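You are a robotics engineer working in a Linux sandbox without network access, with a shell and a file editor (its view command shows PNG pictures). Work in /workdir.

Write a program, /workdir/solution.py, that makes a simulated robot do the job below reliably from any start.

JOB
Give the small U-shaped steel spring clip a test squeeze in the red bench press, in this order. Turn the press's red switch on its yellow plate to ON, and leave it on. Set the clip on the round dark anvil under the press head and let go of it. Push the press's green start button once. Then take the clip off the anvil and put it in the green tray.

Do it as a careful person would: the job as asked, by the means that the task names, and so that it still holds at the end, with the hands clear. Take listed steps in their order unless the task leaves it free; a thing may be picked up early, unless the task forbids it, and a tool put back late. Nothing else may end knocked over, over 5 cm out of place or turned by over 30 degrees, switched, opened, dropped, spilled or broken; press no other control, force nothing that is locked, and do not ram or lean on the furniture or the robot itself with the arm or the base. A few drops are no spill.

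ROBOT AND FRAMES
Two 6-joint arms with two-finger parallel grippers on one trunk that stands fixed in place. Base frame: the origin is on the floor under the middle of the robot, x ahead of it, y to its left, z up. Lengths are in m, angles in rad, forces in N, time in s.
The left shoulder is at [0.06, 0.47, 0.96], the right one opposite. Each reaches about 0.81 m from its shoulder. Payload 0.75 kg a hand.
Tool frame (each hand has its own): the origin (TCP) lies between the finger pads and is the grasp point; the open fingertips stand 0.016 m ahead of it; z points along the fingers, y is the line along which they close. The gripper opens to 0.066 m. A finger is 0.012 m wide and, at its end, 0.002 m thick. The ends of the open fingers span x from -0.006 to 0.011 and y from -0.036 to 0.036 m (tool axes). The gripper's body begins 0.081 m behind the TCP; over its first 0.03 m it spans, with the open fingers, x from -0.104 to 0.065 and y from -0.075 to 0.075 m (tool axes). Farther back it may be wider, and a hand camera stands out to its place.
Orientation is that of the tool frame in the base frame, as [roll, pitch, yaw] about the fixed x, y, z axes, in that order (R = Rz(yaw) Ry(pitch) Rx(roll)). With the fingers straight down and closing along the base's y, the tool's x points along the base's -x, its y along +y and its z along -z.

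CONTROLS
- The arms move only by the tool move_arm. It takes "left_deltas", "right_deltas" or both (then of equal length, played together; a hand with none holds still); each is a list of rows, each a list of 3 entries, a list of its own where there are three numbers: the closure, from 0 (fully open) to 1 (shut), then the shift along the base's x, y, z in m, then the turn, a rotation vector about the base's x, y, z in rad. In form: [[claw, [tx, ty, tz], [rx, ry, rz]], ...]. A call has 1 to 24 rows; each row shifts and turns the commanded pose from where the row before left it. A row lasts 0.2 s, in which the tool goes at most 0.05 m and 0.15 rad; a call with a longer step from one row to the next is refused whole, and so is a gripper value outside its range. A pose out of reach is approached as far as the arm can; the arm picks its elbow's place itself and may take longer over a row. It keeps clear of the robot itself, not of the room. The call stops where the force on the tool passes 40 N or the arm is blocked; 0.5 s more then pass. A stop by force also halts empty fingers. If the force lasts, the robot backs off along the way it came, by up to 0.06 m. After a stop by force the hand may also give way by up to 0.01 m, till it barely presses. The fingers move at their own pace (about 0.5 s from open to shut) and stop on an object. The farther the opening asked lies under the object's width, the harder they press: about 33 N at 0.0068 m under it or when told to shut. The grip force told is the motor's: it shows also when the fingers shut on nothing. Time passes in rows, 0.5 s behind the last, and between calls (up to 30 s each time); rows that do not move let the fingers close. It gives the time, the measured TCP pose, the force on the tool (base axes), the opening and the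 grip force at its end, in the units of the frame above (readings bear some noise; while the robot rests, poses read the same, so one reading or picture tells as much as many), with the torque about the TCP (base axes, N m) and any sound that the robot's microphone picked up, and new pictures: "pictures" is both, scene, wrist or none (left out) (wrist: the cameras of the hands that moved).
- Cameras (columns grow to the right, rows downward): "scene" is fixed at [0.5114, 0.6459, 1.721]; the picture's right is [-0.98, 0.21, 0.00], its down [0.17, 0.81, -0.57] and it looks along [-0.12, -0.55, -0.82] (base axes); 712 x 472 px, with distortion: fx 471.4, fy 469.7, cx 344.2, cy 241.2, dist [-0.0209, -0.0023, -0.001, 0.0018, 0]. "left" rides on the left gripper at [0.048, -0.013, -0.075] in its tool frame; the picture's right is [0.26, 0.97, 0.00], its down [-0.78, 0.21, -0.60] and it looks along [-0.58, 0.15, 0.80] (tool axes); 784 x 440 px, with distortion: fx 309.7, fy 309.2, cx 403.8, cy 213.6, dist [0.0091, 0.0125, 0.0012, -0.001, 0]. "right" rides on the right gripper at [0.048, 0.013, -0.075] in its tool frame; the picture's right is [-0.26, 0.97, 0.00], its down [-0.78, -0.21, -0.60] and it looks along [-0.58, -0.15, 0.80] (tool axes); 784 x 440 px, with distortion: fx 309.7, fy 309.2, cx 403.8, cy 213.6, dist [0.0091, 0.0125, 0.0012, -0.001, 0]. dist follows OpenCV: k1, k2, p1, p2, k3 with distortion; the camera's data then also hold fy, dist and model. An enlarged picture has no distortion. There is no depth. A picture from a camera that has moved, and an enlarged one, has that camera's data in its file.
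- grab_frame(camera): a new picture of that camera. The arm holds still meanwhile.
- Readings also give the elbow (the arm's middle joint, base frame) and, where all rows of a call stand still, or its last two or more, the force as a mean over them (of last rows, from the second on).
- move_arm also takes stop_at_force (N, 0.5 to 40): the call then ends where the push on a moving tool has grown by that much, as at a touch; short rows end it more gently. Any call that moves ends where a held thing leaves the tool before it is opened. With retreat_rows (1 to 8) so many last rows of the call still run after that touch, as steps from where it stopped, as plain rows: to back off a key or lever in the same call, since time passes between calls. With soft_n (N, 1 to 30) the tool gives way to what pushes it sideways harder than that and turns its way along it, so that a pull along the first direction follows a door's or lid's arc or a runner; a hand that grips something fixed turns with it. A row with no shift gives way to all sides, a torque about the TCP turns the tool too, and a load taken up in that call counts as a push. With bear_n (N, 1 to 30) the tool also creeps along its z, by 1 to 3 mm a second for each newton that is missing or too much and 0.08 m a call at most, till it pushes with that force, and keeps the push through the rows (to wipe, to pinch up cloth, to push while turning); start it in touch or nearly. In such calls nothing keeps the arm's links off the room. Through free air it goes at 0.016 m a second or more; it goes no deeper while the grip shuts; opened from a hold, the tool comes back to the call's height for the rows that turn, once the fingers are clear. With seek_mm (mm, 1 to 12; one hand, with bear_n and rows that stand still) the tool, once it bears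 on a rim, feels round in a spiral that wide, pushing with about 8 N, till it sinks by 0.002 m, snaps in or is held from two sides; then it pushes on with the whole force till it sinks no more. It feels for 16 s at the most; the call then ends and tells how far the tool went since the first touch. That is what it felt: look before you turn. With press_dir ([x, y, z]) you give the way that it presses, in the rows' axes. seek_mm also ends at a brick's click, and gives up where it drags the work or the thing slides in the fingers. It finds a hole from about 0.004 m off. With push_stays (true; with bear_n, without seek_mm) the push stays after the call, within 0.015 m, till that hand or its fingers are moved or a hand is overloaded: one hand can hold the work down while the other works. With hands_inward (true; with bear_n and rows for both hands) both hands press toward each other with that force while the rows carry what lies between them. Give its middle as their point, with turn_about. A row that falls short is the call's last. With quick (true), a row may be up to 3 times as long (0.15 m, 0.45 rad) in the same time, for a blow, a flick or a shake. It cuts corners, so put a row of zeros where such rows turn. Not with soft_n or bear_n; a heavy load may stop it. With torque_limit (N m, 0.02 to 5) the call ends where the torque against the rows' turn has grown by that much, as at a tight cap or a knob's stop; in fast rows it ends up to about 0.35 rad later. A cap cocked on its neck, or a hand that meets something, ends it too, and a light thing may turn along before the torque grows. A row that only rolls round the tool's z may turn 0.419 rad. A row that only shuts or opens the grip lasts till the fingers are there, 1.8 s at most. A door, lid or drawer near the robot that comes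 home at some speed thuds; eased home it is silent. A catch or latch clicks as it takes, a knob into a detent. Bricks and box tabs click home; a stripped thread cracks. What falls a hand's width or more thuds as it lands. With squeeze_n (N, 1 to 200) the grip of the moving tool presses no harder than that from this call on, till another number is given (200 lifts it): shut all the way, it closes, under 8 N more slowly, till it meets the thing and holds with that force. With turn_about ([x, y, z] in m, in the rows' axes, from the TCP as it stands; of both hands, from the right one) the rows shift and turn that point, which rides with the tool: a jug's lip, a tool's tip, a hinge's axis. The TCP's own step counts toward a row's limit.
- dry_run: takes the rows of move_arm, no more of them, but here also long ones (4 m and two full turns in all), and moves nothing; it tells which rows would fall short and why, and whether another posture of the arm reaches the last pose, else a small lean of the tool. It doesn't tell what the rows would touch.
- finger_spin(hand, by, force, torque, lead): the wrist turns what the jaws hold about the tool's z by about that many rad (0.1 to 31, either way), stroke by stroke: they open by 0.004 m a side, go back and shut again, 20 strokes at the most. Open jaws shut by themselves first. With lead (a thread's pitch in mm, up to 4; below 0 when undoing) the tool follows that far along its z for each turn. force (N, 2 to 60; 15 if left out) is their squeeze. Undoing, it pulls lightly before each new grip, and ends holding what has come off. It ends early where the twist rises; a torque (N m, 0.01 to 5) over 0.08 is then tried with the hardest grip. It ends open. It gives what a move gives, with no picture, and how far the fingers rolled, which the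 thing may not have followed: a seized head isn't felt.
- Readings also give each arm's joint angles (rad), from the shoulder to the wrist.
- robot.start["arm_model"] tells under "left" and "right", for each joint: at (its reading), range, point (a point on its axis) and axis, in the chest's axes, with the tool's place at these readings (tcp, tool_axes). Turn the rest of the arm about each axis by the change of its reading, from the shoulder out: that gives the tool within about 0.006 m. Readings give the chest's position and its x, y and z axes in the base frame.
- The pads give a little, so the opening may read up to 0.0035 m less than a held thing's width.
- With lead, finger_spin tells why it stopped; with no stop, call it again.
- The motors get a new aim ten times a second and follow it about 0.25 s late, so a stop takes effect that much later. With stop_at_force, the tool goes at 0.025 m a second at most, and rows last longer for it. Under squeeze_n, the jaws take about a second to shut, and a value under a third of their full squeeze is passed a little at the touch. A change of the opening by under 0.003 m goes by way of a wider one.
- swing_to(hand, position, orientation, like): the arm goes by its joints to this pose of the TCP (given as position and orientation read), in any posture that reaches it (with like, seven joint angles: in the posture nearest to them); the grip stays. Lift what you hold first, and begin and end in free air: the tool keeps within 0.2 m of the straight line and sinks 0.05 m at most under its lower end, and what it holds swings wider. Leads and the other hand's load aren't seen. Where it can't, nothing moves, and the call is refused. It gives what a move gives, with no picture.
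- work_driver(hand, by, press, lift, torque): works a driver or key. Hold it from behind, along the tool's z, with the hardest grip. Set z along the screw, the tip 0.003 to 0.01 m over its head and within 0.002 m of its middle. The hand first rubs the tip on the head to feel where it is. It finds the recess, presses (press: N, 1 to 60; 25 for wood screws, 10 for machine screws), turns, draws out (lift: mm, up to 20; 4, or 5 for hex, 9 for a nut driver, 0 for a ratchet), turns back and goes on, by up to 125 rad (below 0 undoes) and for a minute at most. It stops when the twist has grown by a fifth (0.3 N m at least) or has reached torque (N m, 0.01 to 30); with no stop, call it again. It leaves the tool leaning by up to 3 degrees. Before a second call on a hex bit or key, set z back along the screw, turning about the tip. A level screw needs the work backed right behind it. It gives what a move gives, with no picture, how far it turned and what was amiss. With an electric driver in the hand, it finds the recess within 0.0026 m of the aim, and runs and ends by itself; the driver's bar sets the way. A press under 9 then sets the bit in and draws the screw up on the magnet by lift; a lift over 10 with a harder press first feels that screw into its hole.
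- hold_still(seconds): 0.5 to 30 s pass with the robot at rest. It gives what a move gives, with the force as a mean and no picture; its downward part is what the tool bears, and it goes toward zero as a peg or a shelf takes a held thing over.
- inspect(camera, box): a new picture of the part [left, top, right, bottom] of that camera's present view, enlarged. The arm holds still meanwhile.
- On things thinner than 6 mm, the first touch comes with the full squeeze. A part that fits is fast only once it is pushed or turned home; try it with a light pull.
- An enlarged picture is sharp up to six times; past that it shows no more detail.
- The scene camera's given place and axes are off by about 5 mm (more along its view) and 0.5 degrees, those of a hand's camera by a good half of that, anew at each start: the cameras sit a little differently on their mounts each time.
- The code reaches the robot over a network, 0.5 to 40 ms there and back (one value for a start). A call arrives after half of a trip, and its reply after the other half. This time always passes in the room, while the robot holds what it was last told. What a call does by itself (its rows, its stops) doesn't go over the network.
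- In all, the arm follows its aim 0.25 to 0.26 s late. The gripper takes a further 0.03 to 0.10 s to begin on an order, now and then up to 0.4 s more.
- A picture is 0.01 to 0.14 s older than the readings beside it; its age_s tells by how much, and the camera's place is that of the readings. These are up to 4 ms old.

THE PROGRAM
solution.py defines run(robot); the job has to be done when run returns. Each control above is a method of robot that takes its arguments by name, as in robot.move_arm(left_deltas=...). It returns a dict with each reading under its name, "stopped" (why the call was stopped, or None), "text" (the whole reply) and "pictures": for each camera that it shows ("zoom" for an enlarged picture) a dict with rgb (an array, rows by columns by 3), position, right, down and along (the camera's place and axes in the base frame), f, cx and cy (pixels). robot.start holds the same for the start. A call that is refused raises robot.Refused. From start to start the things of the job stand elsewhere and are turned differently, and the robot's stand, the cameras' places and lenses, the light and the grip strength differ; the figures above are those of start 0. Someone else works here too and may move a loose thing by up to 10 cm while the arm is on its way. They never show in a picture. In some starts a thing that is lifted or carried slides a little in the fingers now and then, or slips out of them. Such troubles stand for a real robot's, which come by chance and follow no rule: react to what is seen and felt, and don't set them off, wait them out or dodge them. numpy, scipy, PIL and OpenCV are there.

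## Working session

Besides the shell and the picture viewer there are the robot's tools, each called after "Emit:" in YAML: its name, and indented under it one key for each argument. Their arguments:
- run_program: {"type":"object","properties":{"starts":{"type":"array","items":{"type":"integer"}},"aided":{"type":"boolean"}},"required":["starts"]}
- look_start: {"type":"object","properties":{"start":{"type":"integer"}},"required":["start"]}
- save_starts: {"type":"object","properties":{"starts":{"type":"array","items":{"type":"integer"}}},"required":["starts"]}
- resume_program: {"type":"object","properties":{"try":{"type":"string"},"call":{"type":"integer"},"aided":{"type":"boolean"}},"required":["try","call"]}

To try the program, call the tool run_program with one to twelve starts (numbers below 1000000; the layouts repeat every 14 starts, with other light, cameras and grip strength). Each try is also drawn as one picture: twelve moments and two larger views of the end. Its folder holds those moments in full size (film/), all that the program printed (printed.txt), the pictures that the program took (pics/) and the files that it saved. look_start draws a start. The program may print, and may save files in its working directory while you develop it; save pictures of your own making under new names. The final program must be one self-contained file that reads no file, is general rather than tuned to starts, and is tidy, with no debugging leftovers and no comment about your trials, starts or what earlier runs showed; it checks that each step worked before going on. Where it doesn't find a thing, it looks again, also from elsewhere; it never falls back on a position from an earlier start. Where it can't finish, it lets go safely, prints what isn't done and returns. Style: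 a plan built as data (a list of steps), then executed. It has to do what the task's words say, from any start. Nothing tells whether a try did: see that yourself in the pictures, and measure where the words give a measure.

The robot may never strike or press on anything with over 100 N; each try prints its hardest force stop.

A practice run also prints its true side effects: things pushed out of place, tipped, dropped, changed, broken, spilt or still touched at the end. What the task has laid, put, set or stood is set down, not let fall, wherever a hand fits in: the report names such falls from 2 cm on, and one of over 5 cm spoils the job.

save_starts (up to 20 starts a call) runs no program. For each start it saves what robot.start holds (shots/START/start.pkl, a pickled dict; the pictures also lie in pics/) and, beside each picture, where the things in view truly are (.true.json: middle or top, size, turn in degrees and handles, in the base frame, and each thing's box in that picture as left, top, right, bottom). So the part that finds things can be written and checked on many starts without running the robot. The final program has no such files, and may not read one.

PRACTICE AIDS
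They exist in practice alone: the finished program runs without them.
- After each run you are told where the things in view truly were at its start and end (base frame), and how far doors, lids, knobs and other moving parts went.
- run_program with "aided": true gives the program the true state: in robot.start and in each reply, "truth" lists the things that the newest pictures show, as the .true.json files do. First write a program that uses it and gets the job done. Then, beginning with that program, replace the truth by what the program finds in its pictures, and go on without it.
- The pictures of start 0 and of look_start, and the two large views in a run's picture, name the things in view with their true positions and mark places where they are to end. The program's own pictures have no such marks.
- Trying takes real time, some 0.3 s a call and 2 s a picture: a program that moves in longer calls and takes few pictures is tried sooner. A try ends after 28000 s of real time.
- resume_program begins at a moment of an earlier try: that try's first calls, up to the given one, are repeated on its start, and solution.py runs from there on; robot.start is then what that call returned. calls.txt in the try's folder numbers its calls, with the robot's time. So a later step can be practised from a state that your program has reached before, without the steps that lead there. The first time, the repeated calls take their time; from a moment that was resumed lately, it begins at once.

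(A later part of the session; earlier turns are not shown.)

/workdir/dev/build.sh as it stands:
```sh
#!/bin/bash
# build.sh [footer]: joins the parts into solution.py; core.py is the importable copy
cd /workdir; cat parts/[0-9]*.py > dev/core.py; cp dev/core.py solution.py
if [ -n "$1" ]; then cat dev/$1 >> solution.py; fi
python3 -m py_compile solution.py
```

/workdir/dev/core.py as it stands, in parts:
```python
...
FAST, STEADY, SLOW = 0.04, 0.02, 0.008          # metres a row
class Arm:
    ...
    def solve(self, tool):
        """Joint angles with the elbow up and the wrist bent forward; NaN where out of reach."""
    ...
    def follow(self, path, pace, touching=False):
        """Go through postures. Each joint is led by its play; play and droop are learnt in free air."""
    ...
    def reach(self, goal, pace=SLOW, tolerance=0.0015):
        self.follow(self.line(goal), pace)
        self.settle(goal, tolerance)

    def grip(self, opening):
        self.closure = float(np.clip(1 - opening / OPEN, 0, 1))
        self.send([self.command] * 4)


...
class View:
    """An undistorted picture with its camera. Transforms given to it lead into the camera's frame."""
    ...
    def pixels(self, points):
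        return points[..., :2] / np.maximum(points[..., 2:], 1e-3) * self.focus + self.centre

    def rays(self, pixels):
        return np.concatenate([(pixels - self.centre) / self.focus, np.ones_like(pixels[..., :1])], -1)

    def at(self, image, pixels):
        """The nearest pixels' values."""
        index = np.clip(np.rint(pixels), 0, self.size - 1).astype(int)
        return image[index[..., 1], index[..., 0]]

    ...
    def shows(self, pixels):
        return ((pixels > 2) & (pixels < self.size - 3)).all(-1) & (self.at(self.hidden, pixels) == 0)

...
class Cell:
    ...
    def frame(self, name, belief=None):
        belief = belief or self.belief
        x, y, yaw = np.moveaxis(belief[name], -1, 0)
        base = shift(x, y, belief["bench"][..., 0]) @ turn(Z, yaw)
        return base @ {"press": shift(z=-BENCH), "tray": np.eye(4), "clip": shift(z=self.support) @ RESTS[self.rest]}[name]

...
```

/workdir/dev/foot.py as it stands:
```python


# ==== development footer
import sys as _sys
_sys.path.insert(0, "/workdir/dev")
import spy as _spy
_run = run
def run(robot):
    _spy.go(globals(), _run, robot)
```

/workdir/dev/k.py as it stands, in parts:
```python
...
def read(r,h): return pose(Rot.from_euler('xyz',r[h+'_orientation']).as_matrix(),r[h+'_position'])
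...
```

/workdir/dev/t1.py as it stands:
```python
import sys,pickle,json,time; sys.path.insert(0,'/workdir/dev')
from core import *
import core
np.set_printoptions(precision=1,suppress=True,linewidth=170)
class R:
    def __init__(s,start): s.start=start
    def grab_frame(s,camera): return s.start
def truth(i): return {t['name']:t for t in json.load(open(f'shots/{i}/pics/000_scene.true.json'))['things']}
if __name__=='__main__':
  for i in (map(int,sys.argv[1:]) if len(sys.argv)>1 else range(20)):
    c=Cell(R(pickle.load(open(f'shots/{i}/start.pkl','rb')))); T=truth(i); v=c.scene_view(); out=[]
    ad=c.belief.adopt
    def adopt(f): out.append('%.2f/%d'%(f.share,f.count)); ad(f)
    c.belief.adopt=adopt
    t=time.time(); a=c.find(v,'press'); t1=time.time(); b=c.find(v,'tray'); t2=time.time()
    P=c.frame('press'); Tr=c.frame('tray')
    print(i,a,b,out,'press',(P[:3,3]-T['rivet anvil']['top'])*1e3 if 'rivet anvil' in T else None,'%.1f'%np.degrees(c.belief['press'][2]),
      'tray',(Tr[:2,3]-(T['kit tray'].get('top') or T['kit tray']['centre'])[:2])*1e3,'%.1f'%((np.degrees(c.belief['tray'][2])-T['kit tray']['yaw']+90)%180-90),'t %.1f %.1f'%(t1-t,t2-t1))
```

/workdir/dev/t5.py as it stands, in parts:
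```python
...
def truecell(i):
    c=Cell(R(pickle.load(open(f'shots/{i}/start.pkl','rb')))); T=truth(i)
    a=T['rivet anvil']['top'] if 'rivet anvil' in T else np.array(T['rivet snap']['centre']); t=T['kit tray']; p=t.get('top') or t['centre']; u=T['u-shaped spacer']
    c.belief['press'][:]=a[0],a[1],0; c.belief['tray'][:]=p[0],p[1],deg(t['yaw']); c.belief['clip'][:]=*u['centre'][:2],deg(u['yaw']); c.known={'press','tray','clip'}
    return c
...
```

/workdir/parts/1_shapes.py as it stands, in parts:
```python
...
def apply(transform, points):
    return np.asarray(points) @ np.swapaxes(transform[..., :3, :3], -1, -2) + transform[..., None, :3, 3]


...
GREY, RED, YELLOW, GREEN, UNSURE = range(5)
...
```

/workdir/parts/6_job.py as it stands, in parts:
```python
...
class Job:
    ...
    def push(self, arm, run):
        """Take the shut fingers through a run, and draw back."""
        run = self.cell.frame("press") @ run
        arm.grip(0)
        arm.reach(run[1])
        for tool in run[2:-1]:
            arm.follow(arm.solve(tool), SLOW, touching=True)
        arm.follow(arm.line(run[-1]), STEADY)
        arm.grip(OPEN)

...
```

```bash
cd /workdir && for r in 010_start0 010_start1; do sed -n '/===== turn/,/===== set/p' runs/$r/log.txt | cut -c1-175; done
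```

```text
  25 c10    9.5 ===== turn the switch to ON
  26 c10    9.5 travel right (0.30,-0.22,1.12) h15 d50 q[ 61 -21 109 -31  65  53]
  29 c11   18.6      move_arm r 10 claw 0.00 w 66.0 F [0.4 0.2 6.1] 
  30 c12   19.5      move_arm r 1 claw 0.00 w 66.0 F [-1.5 -7.1 -7.2] 
  30 c12   19.5   settled [ 0.3 -2.  -1.8] [-0.3  0.2 -0.7]
  33 c13   19.5 press #6 True ['0.37/346', '0.92/356'] moved [  1.3 -15.8  -1.8] [ 1.1  2.1 -3. ] dq [-1.7 -0.6  0.1  1.8  1.3  1.2] lens [-1.5  0.1 -1.9] t0.6
  33 c13   19.5 travel right (0.32,-0.06,0.97) h-10 d45 q[ 74  22  89 -48  71 -79]
  37 c14   24.2      move_arm r 13 claw 0.00 w 66.0 F [ -4.5 -12.6  -3.8] 
  40 c15   27.3      move_arm r 13 claw 0.00 w 66.0 F [ -3.  -15.2  -1.8] 
  41 c16   28.1      move_arm r 1 claw 0.00 w 66.0 F [ 3.1 17.9 -1.3] 
  41 c16   28.1   settled [-0.3  0.1  5.3] [ 0.7 -0.1 -0.3]
  43 c17   28.1 press #7 True ['0.97/125', '0.97/125'] moved [-2.3  0.7  2.1] [ 0.2 -0.3  0.4] dq [-1.2 -0.8  0.3  1.5  1.3  1.7] lens [-1.5  0.1 -1.9] t0.5
  43 c17   28.1 switch #7 -44 q 101 true 0.0
  45 c18   30.8      move_arm r 4 claw 1.00 w 0.2 F [ 1.9 11.6 -2.1] 
  48 c19   33.7      move_arm r 12 claw 1.00 w 0.2 F [ -5.1 -10.    2.3] 
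  49 c20   34.6      move_arm r 1 claw 1.00 w 0.2 F [-2.7 -3.   2.3] 
  49 c21   35.3      move_arm r 1 claw 1.00 w 0.2 F [3.7 5.5 0.4] 
  50 c22   36.1      move_arm r 1 claw 1.00 w 0.2 F [-2.6 -4.2 -6.2] 
  50 c22   36.1   settled [ 0.2 -0.3  0.4] [ 0.1  0.1 -0.1]
  51 c23   37.0      move_arm r 2 claw 1.00 w 0.2 F [ 5.7 17.6 -3.5] 
  51 c23   37.0    touch err [ 0.  -0.2  0.3 -0.1  0.1 -0. ] [-0.5 -1.1  0.6] {'er switch': 0.0, 'rt button': -0.0, 'ivet snap': 0.0}
  52 c24   37.9      move_arm r 2 claw 1.00 w 0.2 F [ 6.7 16.6 -5.2] 
  52 c24   37.9    touch err [ 0.  -0.2  0.2 -0.1  0.5  0.1] [-0.4 -2.7  0.6] {'er switch': 4.3, 'rt button': -0.0, 'ivet snap': 0.0}
  53 c25   38.9      move_arm r 2 claw 1.00 w 0.2 F [ 6.1 18.  -4.3] 
  53 c25   38.9    touch err [-0.2  0.1  0.   0.2  0.3  0.1] [ 0.6 -2.3 -1.5] {'er switch': 29.4, 'rt button': -0.0, 'ivet snap': 0.0}
  54 c26   39.8      move_arm r 2 claw 1.00 w 0.2 F [ 5.  18.1 -3.3] 
  54 c26   39.8    touch err [-0.   0.2  0.1 -0.3  0.5  0. ] [ 0.6 -2.5 -1.6] {'er switch': 53.0, 'rt button': -0.0, 'ivet snap': 0.0}
  55 c27   40.8      move_arm r 2 claw 1.00 w 0.2 F [ 5.3 19.2 -2.1] 
  55 c27   40.8    touch err [-0.1  0.4  0.2 -0.4  0.6  0.2] [ 0.8 -3.7 -3.2] {'er switch': 75.3, 'rt button': -0.0, 'ivet snap': 0.0}
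  56 c28   41.7      move_arm r 2 claw 1.00 w 0.2 F [ 2.2 12.1  5.8] {'heard': 'click'}
  56 c28   41.7    touch err [-0.4  0.2  0.1  0.5  0.3 -0.2] [ 1.  -4.1 -3.5] {'er switch': 90.0, 'rt button': -0.0, 'ivet snap': 0.0}
  58 c29   42.9      move_arm r 2 claw 1.00 w 0.2 F [ 0.2  7.3 10.8] 
  58 c29   42.9    touch err [-0.5  0.4  0.2  0.9  0.7 -0.2] [ 0.8 -7.3 -6. ] {'er switch': 90.0, 'rt button': -0.0, 'ivet snap': 0.0}
  60 c30   44.4      move_arm r 5 claw 1.00 w 0.2 F [ 1.6  0.2 -8.1] 
  61 c31   46.1      move_arm r 4 claw 0.00 w 65.7 F [ 0.9 -1.5 -8. ] 
  63 c32   46.1 press #8 True ['0.91/209', '0.91/209'] moved [0.1 0.1 0.8] [ 0.1 -0.1  0. ] dq [-1.2 -0.7  0.2  1.5  1.4  1.7] lens [-1.6  0.2 -2.4] t0.5
  63 c32   46.1 switch #8 44 q 89 true 90.0
  63 c32   46.1 ===== set the clip on the anvil
  22 c8     5.0 ===== turn the switch to ON
  22 c8     5.0 travel left (0.24,0.02,1.14) h-15 d60 q[ 79  17  57 -27  91  60]
  26 c9    15.8      move_arm l 14 claw 0.00 w 65.9 F [-1.5 13.4 -7.6] 
  27 c10   16.8      move_arm l 2 claw 0.00 w 65.9 F [ -3.3  17.4 -11.5] 
  27 c10   16.8   settled [ 1.2 -1.3  0.1] [-0.2 -0.2  0.3]
  30 c11   16.8 press #6 True ['0.87/404', '0.87/404'] moved [ 5.1  6.3 -2. ] [-0.8  1.7  1.6] dq [-1.1 -0.2  0.   1.7  0.1  0.9] lens [0.8 2.3 2.6] t0.6
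  30 c11   16.8 travel left (0.23,0.09,0.97) h-10 d45 q[ 85   7 112 -52  60 -78]
  34 c12   21.4      move_arm l 14 claw 0.00 w 65.9 F [  2.3 -17.3   3.2] 
  37 c13   24.7      move_arm l 14 claw 0.00 w 65.9 F [  1.5 -15.4  -1.5] 
  38 c14   25.6      move_arm l 1 claw 0.00 w 65.9 F [  1.1 -14.6  -2.3] 
  38 c14   25.6   settled [0.3 0.2 0.1] [-0.2  0.   0.2]
  40 c15   25.6 press #7 True ['0.87/218', '0.87/218'] moved [ 0.5 -0.8  1.5] [-0.2 -0.1 -0.1] dq [-1.1 -0.3 -0.1  1.6  0.1  0.9] lens [0.8 2.3 2.5] t0.5
  40 c15   25.6 switch #7 -44 q 106 true 0.0
  42 c16   28.1      move_arm l 4 claw 1.00 w 0.2 F [ 1.  -7.2 -4.1] 
  44 c17   31.1      move_arm l 12 claw 1.00 w 0.2 F [-2.9 11.1  2.9] 
  45 c18   31.8      move_arm l 1 claw 1.00 w 0.2 F [1.1 3.7 3.2] 
  46 c19   32.5      move_arm l 1 claw 1.00 w 0.2 F [-0.8  7.8  2.6] 
  46 c19   32.5   settled [ 0.6 -0.4  0.9] [-0.  -0.1 -0.3]
  47 c20   33.5      move_arm l 2 claw 1.00 w 0.2 F [-0.8 12.   0.2] 
  47 c20   33.5    touch err [-0.  -0.1 -0.4  0.1  0.  -0. ] [ 0.6 -1.7  2.1] {'er switch': 0.0, 'rt button': -0.0, 'ivet snap': 0.0}
  48 c21   34.4      move_arm l 2 claw 1.00 w 0.2 F [-3.3 16.8  0.6] 
  48 c21   34.4    touch err [-0.1 -0.3 -0.3 -0.5 -0.7  0.3] [ 1.  -4.1  3.9] {'er switch': 0.2, 'rt button': -0.0, 'ivet snap': 0.0}
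  49 c22   35.4      move_arm l 2 claw 1.00 w 0.2 F [-7.  20.5  6.2] 
  49 c22   35.4    touch err [ 0.  -0.  -0.6 -0.6 -0.9  0.4] [ 0.6 -7.   4.2] {'er switch': 13.4, 'rt button': -0.0, 'ivet snap': 0.0}
  51 c23   36.5      move_arm l 3 claw 1.00 w 0.2 F [-2.7 15.1  2.6] 
  51 c23   36.5    touch err [-0.1  0.  -0.3  0.1 -0.2  0.1] [ 0.7 -1.5  0.7] {'er switch': 59.2, 'rt button': -0.0, 'ivet snap': 0.0}
  52 c24   37.5      move_arm l 2 claw 1.00 w 0.2 F [-5.1 19.8  5. ] {'heard': 'click'}
  52 c24   37.5    touch err [-0.2  0.1 -0.1 -0.1 -1.1  0.3] [ 0.4 -3.3 -0.8] {'er switch': 90.0, 'rt button': -0.0, 'ivet snap': 0.0}
  53 c25   38.4      move_arm l 2 claw 1.00 w 0.2 F [-12.1  25.7  10.4] 
  53 c25   38.4    touch err [-0.1  0.7 -0.6 -0.2 -1.1 -0.1] [ 0.3 -6.  -2.8] {'er switch': 90.0, 'rt button': -0.0, 'ivet snap': 0.0}
  54 c26   39.6      move_arm l 2 claw 1.00 w 0.2 F [-2.5 -4.2  5.6] {'stopped': 'stopped in row 2 (left hand): the force on the tool passed its limit at 40 N (the readings ar
  54 c26   39.6 PRINT Trouble, trying to turn the switch to ON: the left arm was stopped in row 2 (left hand): the force on the tool passed its limit at 40 N (the readings are
  54 c26   39.6 == recover
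  57 c27   42.5      move_arm l 12 claw 1.00 w 0.2 F [ 1.5 -1.5 -9.1] 
  58 c28   44.3      move_arm l 4 claw 0.00 w 65.9 F [ 0.4 -5.1 -5.8] 
  58 c28   44.3 ===== turn the switch to ON
  58 c28   44.3 Traceback (most recent call last):
  File "/workdir/dev/spy.py", line 90, in go
    try: run(Proxy())
         ~~~^^^^^^^^^
  File "solution.py", line 1396, in run
    step(job)
    ~~~~^^^^^
  File "/workdir/dev/spy.py", line 85, in w
    L('=====',name); saves[S['n']]=(name,dump(job))
                                         ~~~~^^^^^
  File "/workdir/dev/spy.py", line 73, in dump
    return copy.deepcopy(dict(cell={k:v for k,v in vars(c).items() if k not in('robot','arms','scene','belief')},mean=c.belief.mean,cov=c.belief.cov,
           ~~~~~~~~~~~~~^^^^^^^^^^^^^^^^^^^^^^^^^^^^^^^^^^^^^^^^^^^^^^^^^^^^^^^^^^^^^^^^^^^^^^^^^^^^^^^^^^^^^^^^^^^^^^^^^^^^^^^^^^^^^^^^^^^^^^^^^^^^^
        arms=[{k:v for k,v in vars(a).items() if k not in('robot','belief')} for a in c.arms],job={k:v for k,v in vars(job).items() if k not in('robot','cell')}))
        ^^^^^^^^^^^^^^^^^^^^^^^^^^^^^^^^^^^^^^^^^^^^^^^^^^^^^^^^^^^^^^^^^^^^^^^^^^^^^^^^^^^^^^^^^^^^^^^^^^^^^^^^^^^^^^^^^^^^^^^^^^^^^^^^^^^^^^^^^^^^^^^^^^^^^^^^^^
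    y = copier(x, memo)
    y[deepcopy(key, memo)] = deepcopy(value, memo)
                             ~~~~~~~~^^^^^^^^^^^^^
    y = copier(x, memo)
    y[deepcopy(key, memo)] = deepcopy(value, memo)
                             ~~~~~~~~^^^^^^^^^^^^^
    y = _reconstruct(x, memo, *rv)
    state = deepcopy(state, memo)
    y = copier(x, memo)
    y[deepcopy(key, memo)] = deepcopy(value, memo)
                             ~~~~~~~~^^^^^^^^^^^^^
    y = copier(memo)
TypeError: go.<locals>.Proxy.__getattr__.<locals>.call() takes 0 positional arguments but 1 was given

  58 c28   44.3 end
```

```bash
cd /workdir && python3 - <<'E'
def sub(path, old, new):
    s=open(path).read(); assert old in s, (path, old[:60]); open(path,'w').write(s.replace(old,new,1))
sub('dev/spy.py',"if k not in('robot','cell')}))","if k not in('robot','cell','active')}))")
sub('parts/6_job.py','''        """Take the shut fingers through a run, and draw back."""
        run = self.cell.frame("press") @ run
        arm.grip(0)
        arm.reach(run[1])
        for tool in run[2:-1]:
            arm.follow(arm.solve(tool), SLOW, touching=True)
''','''        """Take the shut fingers through a run till the control is heard, and draw back."""
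        run = self.cell.frame("press") @ run
        arm.grip(0)
        arm.reach(run[1])
        arm.sounds.clear()
        for tool in run[2:-1]:
            arm.follow(arm.solve(tool), SLOW, touching=True)
            if arm.sounds:
                break
''')
E
bash dev/build.sh foot.py
```

```text
(no output)
```

Emit:
run_program:
  starts: [0,1]
  aided: true

```text
start 0: the program ran to its end; ended at 290 s after 144 calls; force stops 0; side effects: none; picture: runs/011_start0/film.png
truly, at the start (base frame, m): rivet press power switch middle [0.397, -0.105, 0.9], turned to 0.0 degrees (shut 0.0, open 90.0); u-shaped spacer middle [0.445, 0.052, 0.881], turned 97.0 degrees; rivet anvil top [0.51, -0.17, 0.96], turned -90.0 degrees; rivet press start button middle [0.403, -0.175, 0.893], slid to -0.0 (shut 0.0, open 0.004); kit tray top [0.636, 0.287, 0.864], turned 101.0 degrees; rivet snap middle [0.51, -0.17, 1.101], slid to 0.0 (shut 0.0, open 0.054)
truly, at the end (base frame, m): rivet press power switch middle [0.397, -0.105, 0.9], turned to 90.0 degrees (shut 0.0, open 90.0); u-shaped spacer middle [0.637, 0.288, 0.885], turned 162.0 degrees; rivet anvil top [0.51, -0.17, 0.96], turned -90.0 degrees; rivet press start button middle [0.403, -0.175, 0.893], slid to -0.0 (shut 0.0, open 0.004); kit tray top [0.636, 0.287, 0.864], turned 101.0 degrees; rivet snap middle [0.51, -0.17, 1.101], slid to 0.0 (shut 0.0, open 0.054)
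truly, parts that move: rivet press power switch turns from 0 (shut) to 90 (open) degrees: 0 at the start, 0 to 90 on the way, 90 at the end; rivet press start button slides from 0 (shut) to 4 (open) mm: -0 at the start, -0 to 3.9 on the way, -0 at the end; rivet snap slides from 0 (shut) to 54 (open) mm: 0 at the start, 0 to 52.3 on the way, 0 at the end; hinge leaves drawer slides from 0 (shut) to 368 (open) mm: 0 at the start, 0 to 0 on the way, 0 at the end; u bolts drawer slides from 0 (shut) to 368 (open) mm: 0 at the start, 0 to 0 on the way, 0 at the end
Done.

start 1: the program ran to its end; ended at 209 s after 92 calls; force stops 0; side effects: none; picture: runs/011_start1/film.png
truly, at the start (base frame, m): rivet press power switch middle [0.297, 0.045, 0.9], turned to 0.0 degrees (shut 0.0, open 90.0); u-shaped spacer middle [0.321, 0.19, 0.881], turned 40.0 degrees; rivet anvil top [0.41, -0.02, 0.96], turned -90.0 degrees; rivet press start button middle [0.303, -0.025, 0.893], slid to -0.0 (shut 0.0, open 0.004); kit tray top [0.565, 0.517, 0.864], turned -57.0 degrees; rivet snap middle [0.41, -0.02, 1.101], slid to 0.0 (shut 0.0, open 0.054)
truly, at the end (base frame, m): rivet press power switch middle [0.297, 0.045, 0.9], turned to 90.0 degrees (shut 0.0, open 90.0); u-shaped spacer middle [0.613, 0.451, 0.885], turned 123.0 degrees; rivet anvil top [0.41, -0.02, 0.96], turned -90.0 degrees; rivet press start button middle [0.303, -0.025, 0.893], slid to -0.0 (shut 0.0, open 0.004); kit tray top [0.565, 0.517, 0.864], turned -57.0 degrees; kit tray middle [0.565, 0.517, 0.895], turned -57.0 degrees
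truly, parts that move: rivet press power switch turns from 0 (shut) to 90 (open) degrees: 0 at the start, 0 to 90 on the way, 90 at the end; rivet press start button slides from 0 (shut) to 4 (open) mm: -0 at the start, -0 to 3 on the way, -0 at the end; rivet snap slides from 0 (shut) to 54 (open) mm: 0 at the start, 0 to 52.3 on the way, 0 at the end; hinge leaves drawer slides from 0 (shut) to 368 (open) mm: 0 at the start, 0 to 0 on the way, 0 at the end
Done.
```

```bash
cd /workdir && sed -n '/===== set/,$p' runs/011_start0/log.txt | grep -v "move_arm.*\] $" | cut -c1-165
```

```text
  78 c31   50.9 ===== set the clip on the anvil
  83 c31   50.9 PLAN left w44 (0.44,0.05,0.90) h-82 d75 q[ 44  38  65  10  65 -41] -> (0.39,0.03,0.90) h-0 d75 q[ 58  37  66 -14  69  62] tot 4.8 t4.9
  83 c31   50.9 == pick
  83 c31   50.9 travel right (0.24,-0.47,1.17) h0 d90 q[  0 -29  96   0 113   0]
  95 c34   64.5   settled [-2.3  0.2  4.5] [ 0.1 -1.   0.1]
  95 c34   64.5 travel left (0.30,-0.08,1.09) h-30 d40 q[ 77  26  62 -41  60  58]
 100 c36   70.3   settled [-1.1  0.9 -0.8] [ 0.1 -0.   0.6]
 103 c37   70.3 press #9 True ['0.93/336', '0.93/336'] moved [0.3 2.  2.8] [0.3 0.1 0.8] dq [ 0.  -0.1 -0.3 -0.   1.1  0.2] lens [-0.4 -2.1  2.8] t0.9
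 103 c37   70.3 travel left (0.44,0.07,0.97) h-82 d75 q[ 43  32  61  10  75 -41]
 108 c39   76.0   settled [ 0.  -0.7  1.6] [-0.4 -0.8  0.2]
 110 c40   76.0 press #10 True ['0.87/151', '0.88/151'] moved [-0.5  2.1 -1.1] [ 0.1 -0.1  0.3] dq [-0.2 -0.1 -0.  -0.1  0.8  0. ] lens [-0.4 -2.1  2.8] t0.9
 111 c40   76.0 clip #10 left True q 0.59 0.74 171 rest 0 err [-0.3  2.   0. ] yaw 0.4 (true [-65. 222. -79.] 97.0 tilt 0) t0.9
 116 c43   81.4   settled [-1.7 -2.  -0.1] [ 0.3  0.  -0.2]
 119 c44   81.4 press #11 True ['0.76/147', '0.76/147'] moved [-0.4 -0.1  0. ] [-0.  -0.1  0. ] dq [-0.1 -0.2  0.1 -0.2  0.8  0.1] lens [-0.4 -2.1  2.8] t0.9
 119 c44   81.4 clip #11 left True q 0.86 0.89 176 rest 0 err [-0.4  2.3  0. ] yaw 0.7 (true [-65. 222. -79.] 97.0 tilt 0) t0.9
 122 c45   85.3   settled [ 0.3 -0.5  0.2] [-0.1 -0.2 -0.1]
 128 c47   89.8 == put
 128 c47   89.8 travel left (0.37,0.03,0.97) h-0 d75 q[ 60  33  60 -13  80  61]
 137 c50   97.7   settled [-0.8  2.6 -1.7] [ 0.7  0.3 -0.1]
 139 c51   97.7 held #12 True q 0.76 0.94 140 slid [0.5 0.1 2.4] [-0.   0.3 -0. ] t0.3
 139 c51   97.7 press #12 True ['0.87/83', '0.87/83'] moved [-1.6 -0.8  1.1] [-0.2  0.2 -0.1] dq [-0.  -0.3  0.1  0.1  0.9  0.1] lens [-0.4 -2.1  2.8] t0.7
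 144 c53  101.7   settled [ 0.5 -0.5  1.6] [-0.5 -0.1  0.2]
 146 c54  101.7 held #13 True q 0.70 0.91 138 slid [-0.2  0.   0.2] [-0.   0.8 -0. ] t0.3
 147 c54  101.7 press #13 True ['0.86/43', '0.86/43'] moved [ 0.2  0.3 -0.5] [0.  0.1 0. ] dq [-0.1 -0.3  0.1  0.1  0.8  0.1] lens [-0.4 -2.1  2.8] t0.7
 153 c59  107.1   settled [-3.6  2.8 -3.9] [ 0.7  0.5 -0. ]
 154 c60  108.3    touch err [-0.1  0.2  0.1  0.3  0.4 -0.3] [-1.   2.  -3.1] {'er switch': 90.0, 'rt button': -0.0, 'ivet snap': 0.0}
 160 c63  113.6 press #14 True ['0.94/126', '0.94/126'] moved [ 0.7 -0.2 -0. ] [-0.1  0.1 -0.1] dq [-0.2 -0.2  0.   0.3  0.8 -0.1] lens [-0.4 -2.1  2.7] t0.8
 161 c63  113.6 clip #14 left True q 0.65 0.77 173 rest 0 err [-0.5  1.1  0. ] yaw -0.0 (true [-118.  196.  -79.] 179.0 tilt 0) t1.0
 168 c63  113.6 PLAN right w44 (0.38,0.03,0.89) h-1 d25 q[ 74  46  73 -74  66 112] -> (0.50,-0.17,0.99) h-0 d25 q[ 49  16 105 -85  43 109] tot 1.4 t6.5
 168 c63  113.6 == pick
 168 c63  113.6 travel left (0.24,0.47,1.17) h0 d90 q[  0 -29  96   0 113   0]
 177 c65  126.9   settled [-3.  -0.7  2.7] [-0.2 -1.1 -0.4]
 177 c65  126.9 travel right (0.32,0.03,0.93) h-1 d25 q[ 81  40  77 -70  72 112]
 184 c68  136.5   settled [-0.9  2.1  1.8] [-0.  -0.  -0.2]
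 187 c69  136.5 press #15 True ['0.69/258', '0.69/258'] moved [-3.9  0.3 -1.8] [ 0.1 -0.3  0.1] dq [-0.8 -0.1  0.1  1.2  1.6  2.6] lens [-1.6  0.2 -2.3] t0.9
 188 c69  136.5 clip #15 right True q 0.66 0.74 194 rest 0 err [0.7 0.1 0. ] yaw 0.0 (true [-118.  196.  -79.] 179.0 tilt 0) t1.1
 191 c70  140.7   settled [0.2 0.8 0.5] [ 0.1  0.3 -0.4]
 193 c71  140.7 press #16 True ['0.72/197', '0.72/197'] moved [0.1 0.2 0.2] [ 0.1 -0.   0. ] dq [-0.8 -0.   0.1  1.2  1.6  2.6] lens [-1.6  0.2 -2.3] t0.8
 194 c71  140.7 clip #16 right True q 0.72 0.79 185 rest 0 err [0.7 0.2 0. ] yaw 0.2 (true [-118.  196.  -79.] 179.0 tilt 0) t1.0
 197 c72  144.7   settled [-1.1  0.9  0.5] [ 0.2 -0.   0.2]
 201 c74  149.3 == put
 201 c74  149.3 travel right (0.44,-0.17,1.03) h-0 d25 q[ 57   6 111 -79  51 105]
 209 c76  155.7   settled [ 1.5 -0.3 -1.4] [-0.4  0.2 -0. ]
 211 c77  155.7 held #17 True q 0.72 0.92 139 slid [ 0.1 -0.1  0.7] [ 0.  -1.3 -0. ] t0.2
 211 c77  155.7 press #17 True ['0.89/255', '0.89/255'] moved [ 0.5 -0.1 -0.3] [ 0.3  0.  -0. ] dq [-0.9 -0.   0.1  1.1  1.4  2.8] lens [-1.6  0.2 -2.3] t0.5
 217 c80  160.3   settled [0.3 0.4 1.9] [-0.4 -0.2  0.2]
 218 c81  160.3 held #18 True q 0.69 0.91 135 slid [ 0.1  0.1 -0.5] [ 0.  -0.8 -0. ] t0.2
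 219 c81  160.3 press #18 True ['0.86/275', '0.86/275'] moved [ 0.   0.3 -0.2] [0.  0.  0.1] dq [-0.9 -0.   0.1  1.1  1.4  2.9] lens [-1.6  0.2 -2.3] t0.5
 223 c84  163.9   settled [ 0.4 -0.3 -0.4] [ 0.1 -0.2  0.1]
 225 c85  164.9    touch err [ 0.1  0.3 -0.4  1.1 -0.  -1.2] [-0.6  1.4 -2.3] {'er switch': 90.0, 'rt button': -0.0, 'ivet snap': 0.0}
 230 c88  169.4 press #19 True ['0.92/406', '0.92/406'] moved [-0.  -0.2 -0.2] [-0. -0. -0.] dq [-0.8 -0.1  0.2  1.1  1.5  2.9] lens [-1.5  0.2 -2.1] t0.6
 231 c88  169.4 clip #19 right True q 0.60 0.75 172 rest 0 err [-0.2  0.1  0. ] yaw -0.7 (true [ 0. -1. 21.] -179.0 tilt 0) t0.6
 231 c88  169.4 ===== push the start button
 231 c88  169.4 travel right (0.31,-0.18,0.95) h-0 d30 q[ 76   6 128 -76  60 126]
 235 c90  173.9   settled [ 1.3  1.8 -1.7] [0.  0.2 0.3]
 237 c91  173.9 press #20 True ['0.81/444', '0.80/444'] moved [ 0.4 -0.4  0.1] [-0.1 -0.1 -0. ] dq [-0.8 -0.1  0.2  1.   1.6  2.9] lens [-1.6  0.2 -2.1] t0.7
 243 c94  180.3   settled [ 0.1 -0.4 -0.3] [ 0.  -0.2  0.2]
 244 c95  181.4      move_arm r 3 claw 1.00 w 0.2 F [-11.  -11.4   5.6] {'heard': 'click'}
 244 c95  181.4    touch err [-0.1  0.1 -0.3  0.4  0.  -0.4] [0.9 0.4 0.5] {'er switch': 90.0, 'rt button': 0.0039, 'ivet snap': 0.007}
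 249 c98  184.7 press #21 True ['0.75/473', '0.75/473'] moved [-0.3  0.  -0.3] [ 0. -0.  0.] dq [-0.8 -0.   0.3  0.9  1.6  3.1] lens [-1.5  0.2 -2. ] t0.7
 249 c98  184.7 ===== put the clip in the tray
 259 c98  184.7 PLAN right w44 (0.50,-0.17,1.00) h-0 d25 q[ 49  15 105 -85  43 109] -> (0.38,0.03,0.90) h-0 d25 q[ 74  46  73 -74  65 112] tot 4.8 t9.6
 259 c98  184.7 == pick
 259 c98  184.7 travel right (0.44,-0.17,1.03) h-0 d25 q[ 57   6 111 -79  51 106]
 271 c100 198.6   settled [-1.3 -0.5  5.4] [ 0.4 -0.3  0.3]
 272 c101 198.6 press #22 True ['0.93/428', '0.93/428'] moved [0.1 0.3 0.7] [ 0.1 -0.   0.1] dq [-0.8 -0.1  0.3  0.9  1.5  3.1] lens [-1.5  0.2 -2. ] t0.6
 273 c101 198.6 clip #22 right True q 0.62 0.73 190 rest 0 err [-0.7  0.   0. ] yaw -0.4 (true [ 0. -1. 21.] -179.0 tilt 0) t0.6
 276 c102 201.8   settled [-1.9  1.1 -0.4] [0.  0.1 0.3]
 278 c103 201.8 press #23 True ['0.90/422', '0.90/422'] moved [ 0.1 -0.1  0.1] [ 0. -0.  0.] dq [-0.8 -0.1  0.2  0.9  1.4  3. ] lens [-1.5  0.2 -2. ] t0.6
 278 c103 201.8 clip #23 right True q 0.73 0.79 185 rest 0 err [-0.4  0.1  0. ] yaw -0.3 (true [ 0. -1. 21.] -179.0 tilt 0) t0.6
 280 c104 204.8   settled [-0.   1.  -0.3] [ 0.  -0.1 -0.3]
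 285 c106 209.3 == put
 285 c106 209.3 travel right (0.32,0.03,0.93) h0 d25 q[ 81  40  77 -71  72 112]
 294 c109 216.1   settled [-0.9  0.   0.7] [-0.3  0.3  0.3]
 295 c110 216.1 held #24 True q 0.82 0.97 145 slid [ 0.6 -0.2  1.4] [ 0.  -1.4  0. ] t0.2
 296 c110 216.1 press #24 True ['0.68/182', '0.68/182'] moved [-1.1 -0.4  0.2] [-0.2 -0.  -0. ] dq [-0.7 -0.1  0.3  1.   1.6  2.9] lens [-1.5  0.2 -2. ] t0.5
 299 c111 219.0   settled [-1.7  0.4  0.1] [0.2 0.3 0. ]
 300 c112 219.0 held #25 True q 0.82 0.96 147 slid [ 0.  -0.1  0.2] [ 0.   1.2 -0. ] t0.2
 301 c112 219.0 press #25 True ['0.74/134', '0.74/134'] moved [ 0.1  0.4 -0.1] [0.1 0.  0. ] dq [-0.7 -0.1  0.2  1.   1.6  2.9] lens [-1.5  0.2 -2. ] t0.4
 303 c113 221.1   settled [1.1 0.2 0.3] [-0.  -0.3  0.3]
 304 c114 222.1    touch err [-0.   0.3 -0.3  0.4  0.2 -0.1] [ 0.1 -0.2 -2.2] {'er switch': 90.0, 'rt button': -0.0, 'ivet snap': 0.0}
 310 c117 226.6 press #26 True ['0.68/240', '0.68/240'] moved [ 0.1 -0.2 -0.1] [-0.1  0.1 -0.1] dq [-0.7 -0.1  0.2  1.1  1.7  2.8] lens [-1.5  0.2 -2.2] t0.5
 310 c117 226.6 clip #26 right True q 0.62 0.72 191 rest 0 err [0.  0.6 0. ] yaw 0.0 (true [-121.  200.  -79.] -180.0 tilt 0) t0.5
 320 c117 226.6 PLAN left w44 (0.39,0.03,0.90) h-0 d75 q[ 58  37  67 -14  68  62] -> (0.63,0.29,0.90) h-19 d75 q[18 44 53  0 68 -1] tot 0.3 t10.3
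 320 c117 226.6 == pick
 320 c117 226.6 travel right (0.24,-0.47,1.17) h0 d90 q[  0 -29  96   0 113   0]
 335 c121 248.4   settled [ 0.4 -0.5  0.4] [ 0.   0.3 -0. ]
 335 c121 248.4 travel left (0.37,0.03,0.97) h-0 d75 q[ 60  32  61 -13  79  61]
 339 c123 253.2   settled [1.9 1.5 0.9] [ 0.  -0.   0.4]
 341 c124 253.2 press #27 True ['0.92/118', '0.92/118'] moved [-0.   0.  -0.3] [ 0.   0.1 -0. ] dq [-0.1 -0.4  0.2  0.4  0.9 -0.3] lens [-0.5 -2.1  2.8] t0.5
 342 c124 253.2 clip #27 left True q 0.65 0.78 170 rest 0 err [-0.8  1.7  0. ] yaw -0.3 (true [-121.  200.  -79.] -180.0 tilt 0) t0.6
 345 c126 257.1   settled [-0.8 -1.9  0. ] [-0.3 -0.1 -0.2]
 346 c127 257.1 press #28 True ['0.96/93', '0.96/93'] moved [ 0.1 -0.1 -0.1] [ 0.  0. -0.] dq [-0.1 -0.4  0.1  0.4  1.  -0.4] lens [-0.5 -2.1  2.8] t0.4
 347 c127 257.1 clip #28 left True q 0.83 0.87 175 rest 0 err [-0.9  2.   0. ] yaw 0.4 (true [-121.  200.  -79.] -180.0 tilt 0) t0.6
 350 c129 260.8   settled [-1.2 -0.1  0.7] [-0.   0.3 -0. ]
 354 c131 265.3 == put
 354 c131 265.3 travel left (0.62,0.29,0.98) h-19 d75 q[17 38 50  0 76 -1]
 363 c133 272.4   settled [-1.8 -0.5 -2.5] [ 0.2 -0.3  0.2]
 365 c134 272.4 held #29 True q 0.69 0.92 132 slid [0.4 0.1 1.9] [-0.  -3.2  0. ] t0.3
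 365 c134 272.4 press #29 False ['0.00/0', '0.00/0'] moved [0. 0. 0.] [0. 0. 0.] dq [-0.1 -0.4  0.1  0.4  1.  -0.4] lens [-0.5 -2.1  2.8] t0.2
 369 c136 276.0   settled [-0.1 -0.5  0.9] [ 0.1 -0.  -0. ]
 370 c137 276.0 held #30 True q 0.54 0.80 133 slid [-0.1 -0.1 -0.3] [ 0.   0.7 -0. ] t0.3
 371 c137 276.0 press #30 False ['0.00/0', '0.00/0'] moved [0. 0. 0.] [0. 0. 0.] dq [-0.1 -0.4  0.1  0.4  1.  -0.4] lens [-0.5 -2.1  2.8] t0.2
 373 c138 278.1   settled [ 0.7 -0.6 -0.9] [ 0.  -0.2 -0.1]
 374 c139 279.1    touch err [ 0.1  0.3  0.3 -0.1  0.   0.2] [-1.7  0.2 -4.8] {'er switch': 90.0, 'rt button': -0.0, 'ivet snap': 0.0}
 380 c142 284.4 press #31 False ['0.00/0', '0.00/0'] moved [0. 0. 0.] [0. 0. 0.] dq [-0.1 -0.4  0.1  0.4  1.  -0.4] lens [-0.5 -2.   2.3] t0.2
 381 c142 284.4 clip #31 left True q 0.75 0.84 171 rest 0 err [-2.1  1.7  0. ] yaw -0.7 (true [127. 458. -75.] 162.0 tilt 0) t1.1
 381 c142 284.4 ===== clear the hands
 381 c142 284.4 travel left (0.24,0.47,1.17) h0 d90 q[  0 -29  96   0 113   0]
 385 c144 290.3   settled [-0.9  0.4  3.7] [-0.2 -1.4 -0.2]
 385 c144 290.3 PRINT Done.
 385 c144 290.3 end
```

View /workdir/runs/011_start0/film.png

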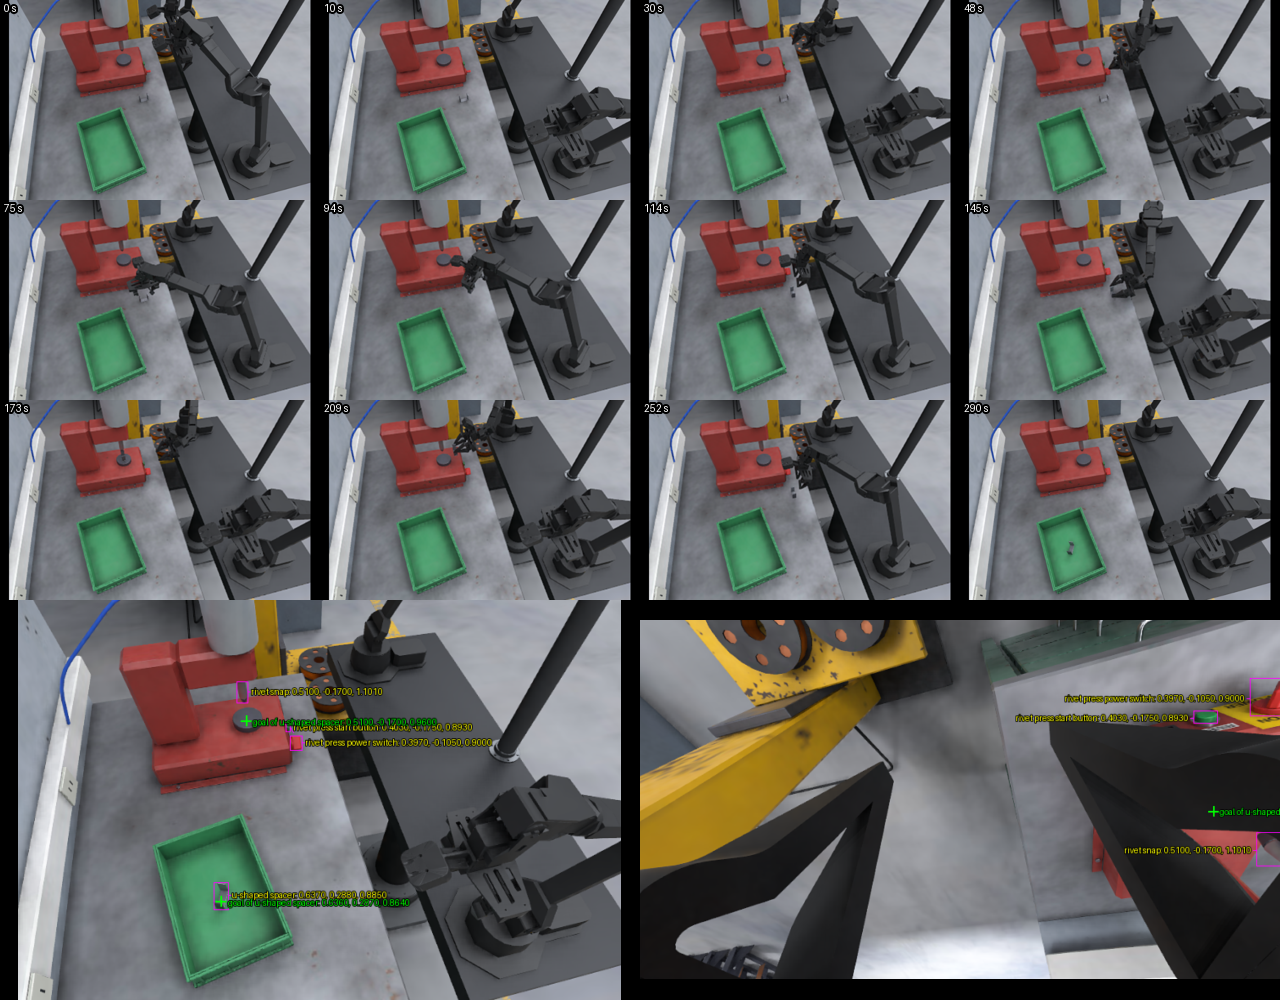

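```bash
cd /workdir && cat dev/mont.py; ls runs/011_start1/pics | tr '\n' ' '; python3 dev/mont.py 2 1 shots/1/pics/000_scene.png shots/4/pics/000_scene.png shots/1/pics/000_right.png shots/4/pics/000_right.png
```

```text
import sys; from PIL import Image
cols=int(sys.argv[1]); sc=float(sys.argv[2]); ims=[Image.open(f).convert('RGB') for f in sys.argv[3:]]
w=int(max(i.size[0] for i in ims)*sc);h=int(max(i.size[1] for i in ims)*sc)
M=Image.new('RGB',(w*cols,h*((len(ims)+cols-1)//cols)))
for k,i in enumerate(ims): M.paste(i.resize((int(i.size[0]*sc),int(i.size[1]*sc)),Image.LANCZOS),((k%cols)*w,(k//cols)*h))
M.save('/tmp/v.png')
000_left.json 000_left.png 000_right.json 000_right.png 000_scene.json 000_scene.png 001_scene.json 001_scene.png 007_scene.json 007_scene.png 008_scene.json 008_scene.png 009_zoom.json 009_zoom.png 010_zoom.json 010_zoom.png 015_left.json 015_left.png 020_left.json 020_left.png 034_left.json 034_left.png 040_left.json 040_left.png 043_left.json 043_left.png 059_left.json 059_left.png 061_left.json 061_left.png 070_left.json 070_left.png 073_left.json 073_left.png 082_left.json 082_left.png 087_left.json 087_left.png 090_left.json 090_left.png 104_left.json 104_left.png 106_left.json 106_left.png 111_left.json 111_left.png 
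```

View /tmp/v.png

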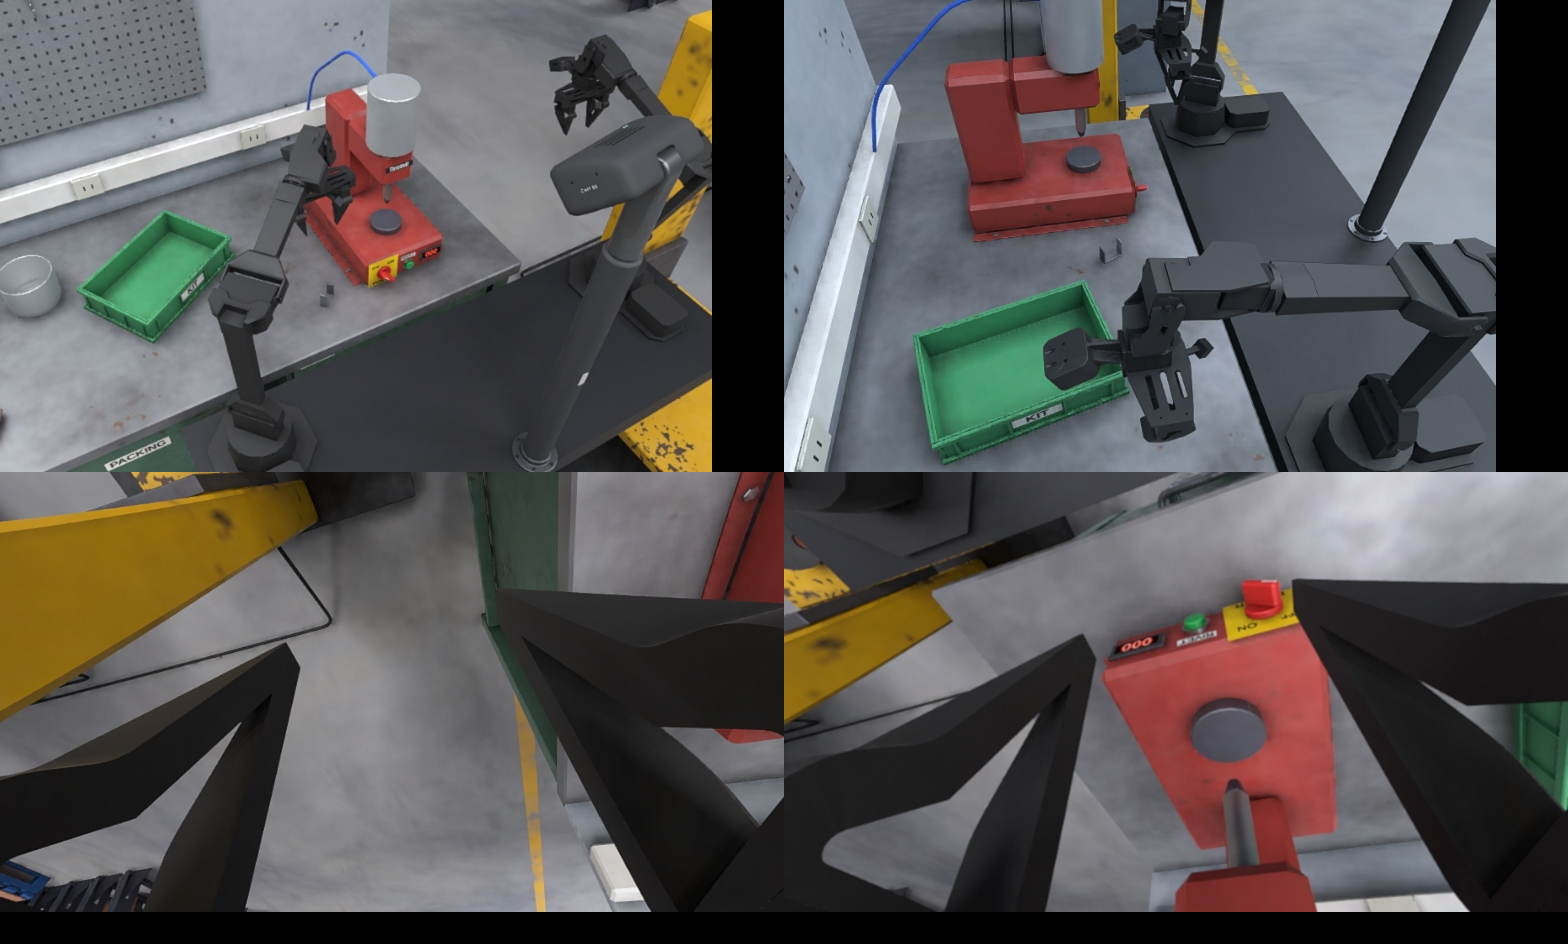

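```bash
cd /workdir && export OMP_NUM_THREADS=1 && cat > dev/t11.py <<'E'
from t5 import *
# carve: which vertical lines (relative to the anvil) look yellow in every picture that sees them
xs,ys=np.arange(-0.6,0.2,0.01),np.arange(-1.0,-0.25,0.01)
X_,Y_=np.meshgrid(xs,ys,indexing='ij')
for zs in ([0.5,0.6,0.7],[0.9,1.0,1.1],[1.2,1.3]):
  yes=np.zeros(X_.shape); tot=np.zeros(X_.shape)
  for i in range(14):
    c=truecell(i); st=c.robot.start
    for cam in('scene','right','left'):
        v=View(st['pictures'][cam]); dark=v.grey<45
        for z in zs:
            P=np.stack([X_+c.belief['press'][0],Y_+c.belief['press'][1],np.full(X_.shape,z)],-1).reshape(-1,3)
            s=apply(inv(v.told),P); px=v.pixels(s); ok=(s[:,2]>0.03)&v.shows(px)&~v.at(dark,px)
            yes+=(ok&(v.at(v.colours,px)==YELLOW)).reshape(X_.shape); tot+=ok.reshape(X_.shape)
  f=yes/(tot+2); m=f>0.85*f.max(); print(zs,f.max(),X_[m].min().round(2),X_[m].max().round(2),Y_[m].min().round(2),Y_[m].max().round(2),tot[m].mean())
for i in range(14):
    c=truecell(i); print(i,(c.belief['press'][:2]*100).round(),(c.arms[1].tool[:3,3]*100).round(),(c.arms[0].tool[:3,3]*100).round(),(c.scene.told[:3,3]*100).round())
E
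python3 dev/t11.py 2>&1 | sed 's/np.float64//g'
```

```text
[0.5, 0.6, 0.7] 0.7936507936507936 -0.19 -0.12 -1.0 -0.69 64.68468468468468
[0.9, 1.0, 1.1] 0.75 -0.2 -0.13 -0.91 -0.49 23.72222222222222
[1.2, 1.3] 0.5 -0.24 -0.02 -0.92 -0.64 2.0
0 [ 51. -17.] [ 26. -13. 112.] [ 28.   7. 111.] [ 51.  65. 172.]
1 [41. -2.] [ 30. -47. 116.] [ 27.  22. 117.] [-56.  63. 203.]
2 [ 51. -12.] [ 28.  -9. 112.] [ 31.  18. 112.] [  49. -101.  218.]
3 [51. -7.] [ 28.  -6. 112.] [ 30.  19. 112.] [ 56.  79. 184.]
4 [ 41. -22.] [ 22. -19. 112.] [ 40.  47. 111.] [ 48.  73. 167.]
5 [ 61. -22.] [ 29. -20. 112.] [ 28.   6. 111.] [ 61. 121. 168.]
6 [51. -7.] [ 28.  -8. 111.] [ 26.  13. 112.] [ 52. 100. 202.]
7 [ 51. -22.] [ 28. -21. 116.] [ 28.   7. 111.] [ 37.  72. 166.]
8 [56. -7.] [ 28.  -8. 111.] [ 31.  17. 114.] [ 27. 104. 149.]
9 [ 51. -12.] [ 26. -12. 112.] [ 27.  12. 112.] [ 52.  71. 180.]
10 [ 51. -22.] [ 30. -18. 112.] [ 28.   7. 111.] [ 58.  80. 166.]
11 [ 51. -17.] [ 27. -11. 112.] [ 27.  10. 111.] [ 17. -52. 174.]
12 [ 51. -22.] [ 32. -27. 112.] [ 29.   5. 111.] [ 43.  61. 167.]
13 [ 51. -12.] [ 27. -11. 112.] [ 27.  11. 111.] [ 21.  86. 157.]
```

```bash
cd /workdir && export OMP_NUM_THREADS=1 && cat > dev/t11.py <<'E'
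from t5 import *
np.set_printoptions(precision=3)
def plane(i,cam,p,q):
    c=truecell(i); v=View(c.robot.start['pictures'][cam]); e=v.told[:3,3]-(*c.belief['press'][:2],0)
    return [(e,v.told[:3,:3]@v.rays(np.array(x,float))) for x in (p,q)]
for name,(i,cam,p,q) in dict(a=(1,'right',(305,10),(0,50)),b=(1,'right',(318,48),(0,248)),c=(1,'scene',(686,20),(604,238)),d=(4,'scene',(1103-784,0),(1100-784,120)),e=(4,'scene',(1116-784,0),(1118-784,120)),f=(4,'right',(165,150),(0,250))).items():
    for e,r in plane(i,cam,p,q): print(name,e,'az %.1f'%np.degrees(np.arctan2(r[1],r[0])),'floor',e+r*(0-e[2])/r[2], 'at y=-.6',e+r*(-.6-e[1])/r[1])
E
python3 dev/t11.py
```

```text
a [-0.157 -0.438  1.234] az -93.7 floor [-0.179 -0.774  0.   ] at y=-.6 [-0.167 -0.6    0.639]
a [-0.157 -0.438  1.234] az -97.4 floor [-0.345 -1.878  0.   ] at y=-.6 [-0.178 -0.6    1.095]
b [-0.157 -0.438  1.234] az -74.6 floor [-0.063 -0.779  0.   ] at y=-.6 [-0.112 -0.6    0.647]
b [-0.157 -0.438  1.234] az -77.1 floor [ 0.393 -2.835  0.   ] at y=-.6 [-0.12 -0.6   1.15]
c [-0.975  0.647  2.029] az -57.4 floor [ 1.68 -3.5   0.  ] at y=-.6 [-0.177 -0.6    1.419]
c [-0.975  0.647  2.029] az -57.7 floor [ 0.312 -1.387  0.   ] at y=-.6 [-0.186 -0.6    0.785]
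d [0.065 0.953 1.671] az -97.5 floor [-0.497 -3.317  0.   ] at y=-.6 [-0.139 -0.6    1.063]
d [0.065 0.953 1.671] az -96.6 floor [-0.232 -1.612  0.   ] at y=-.6 [-0.115 -0.6    0.66 ]
e [0.065 0.953 1.671] az -98.9 floor [-0.599 -3.298  0.   ] at y=-.6 [-0.178 -0.6    1.061]
e [0.065 0.953 1.671] az -98.9 floor [-0.333 -1.594  0.   ] at y=-.6 [-0.178 -0.6    0.652]
f [-0.241  0.039  1.192] az -75.9 floor [ 0.039 -1.077  0.   ] at y=-.6 [-0.081 -0.6    0.51 ]
f [-0.241  0.039  1.192] az -77.1 floor [ 0.304 -2.335  0.   ] at y=-.6 [-0.094 -0.6    0.871]
```

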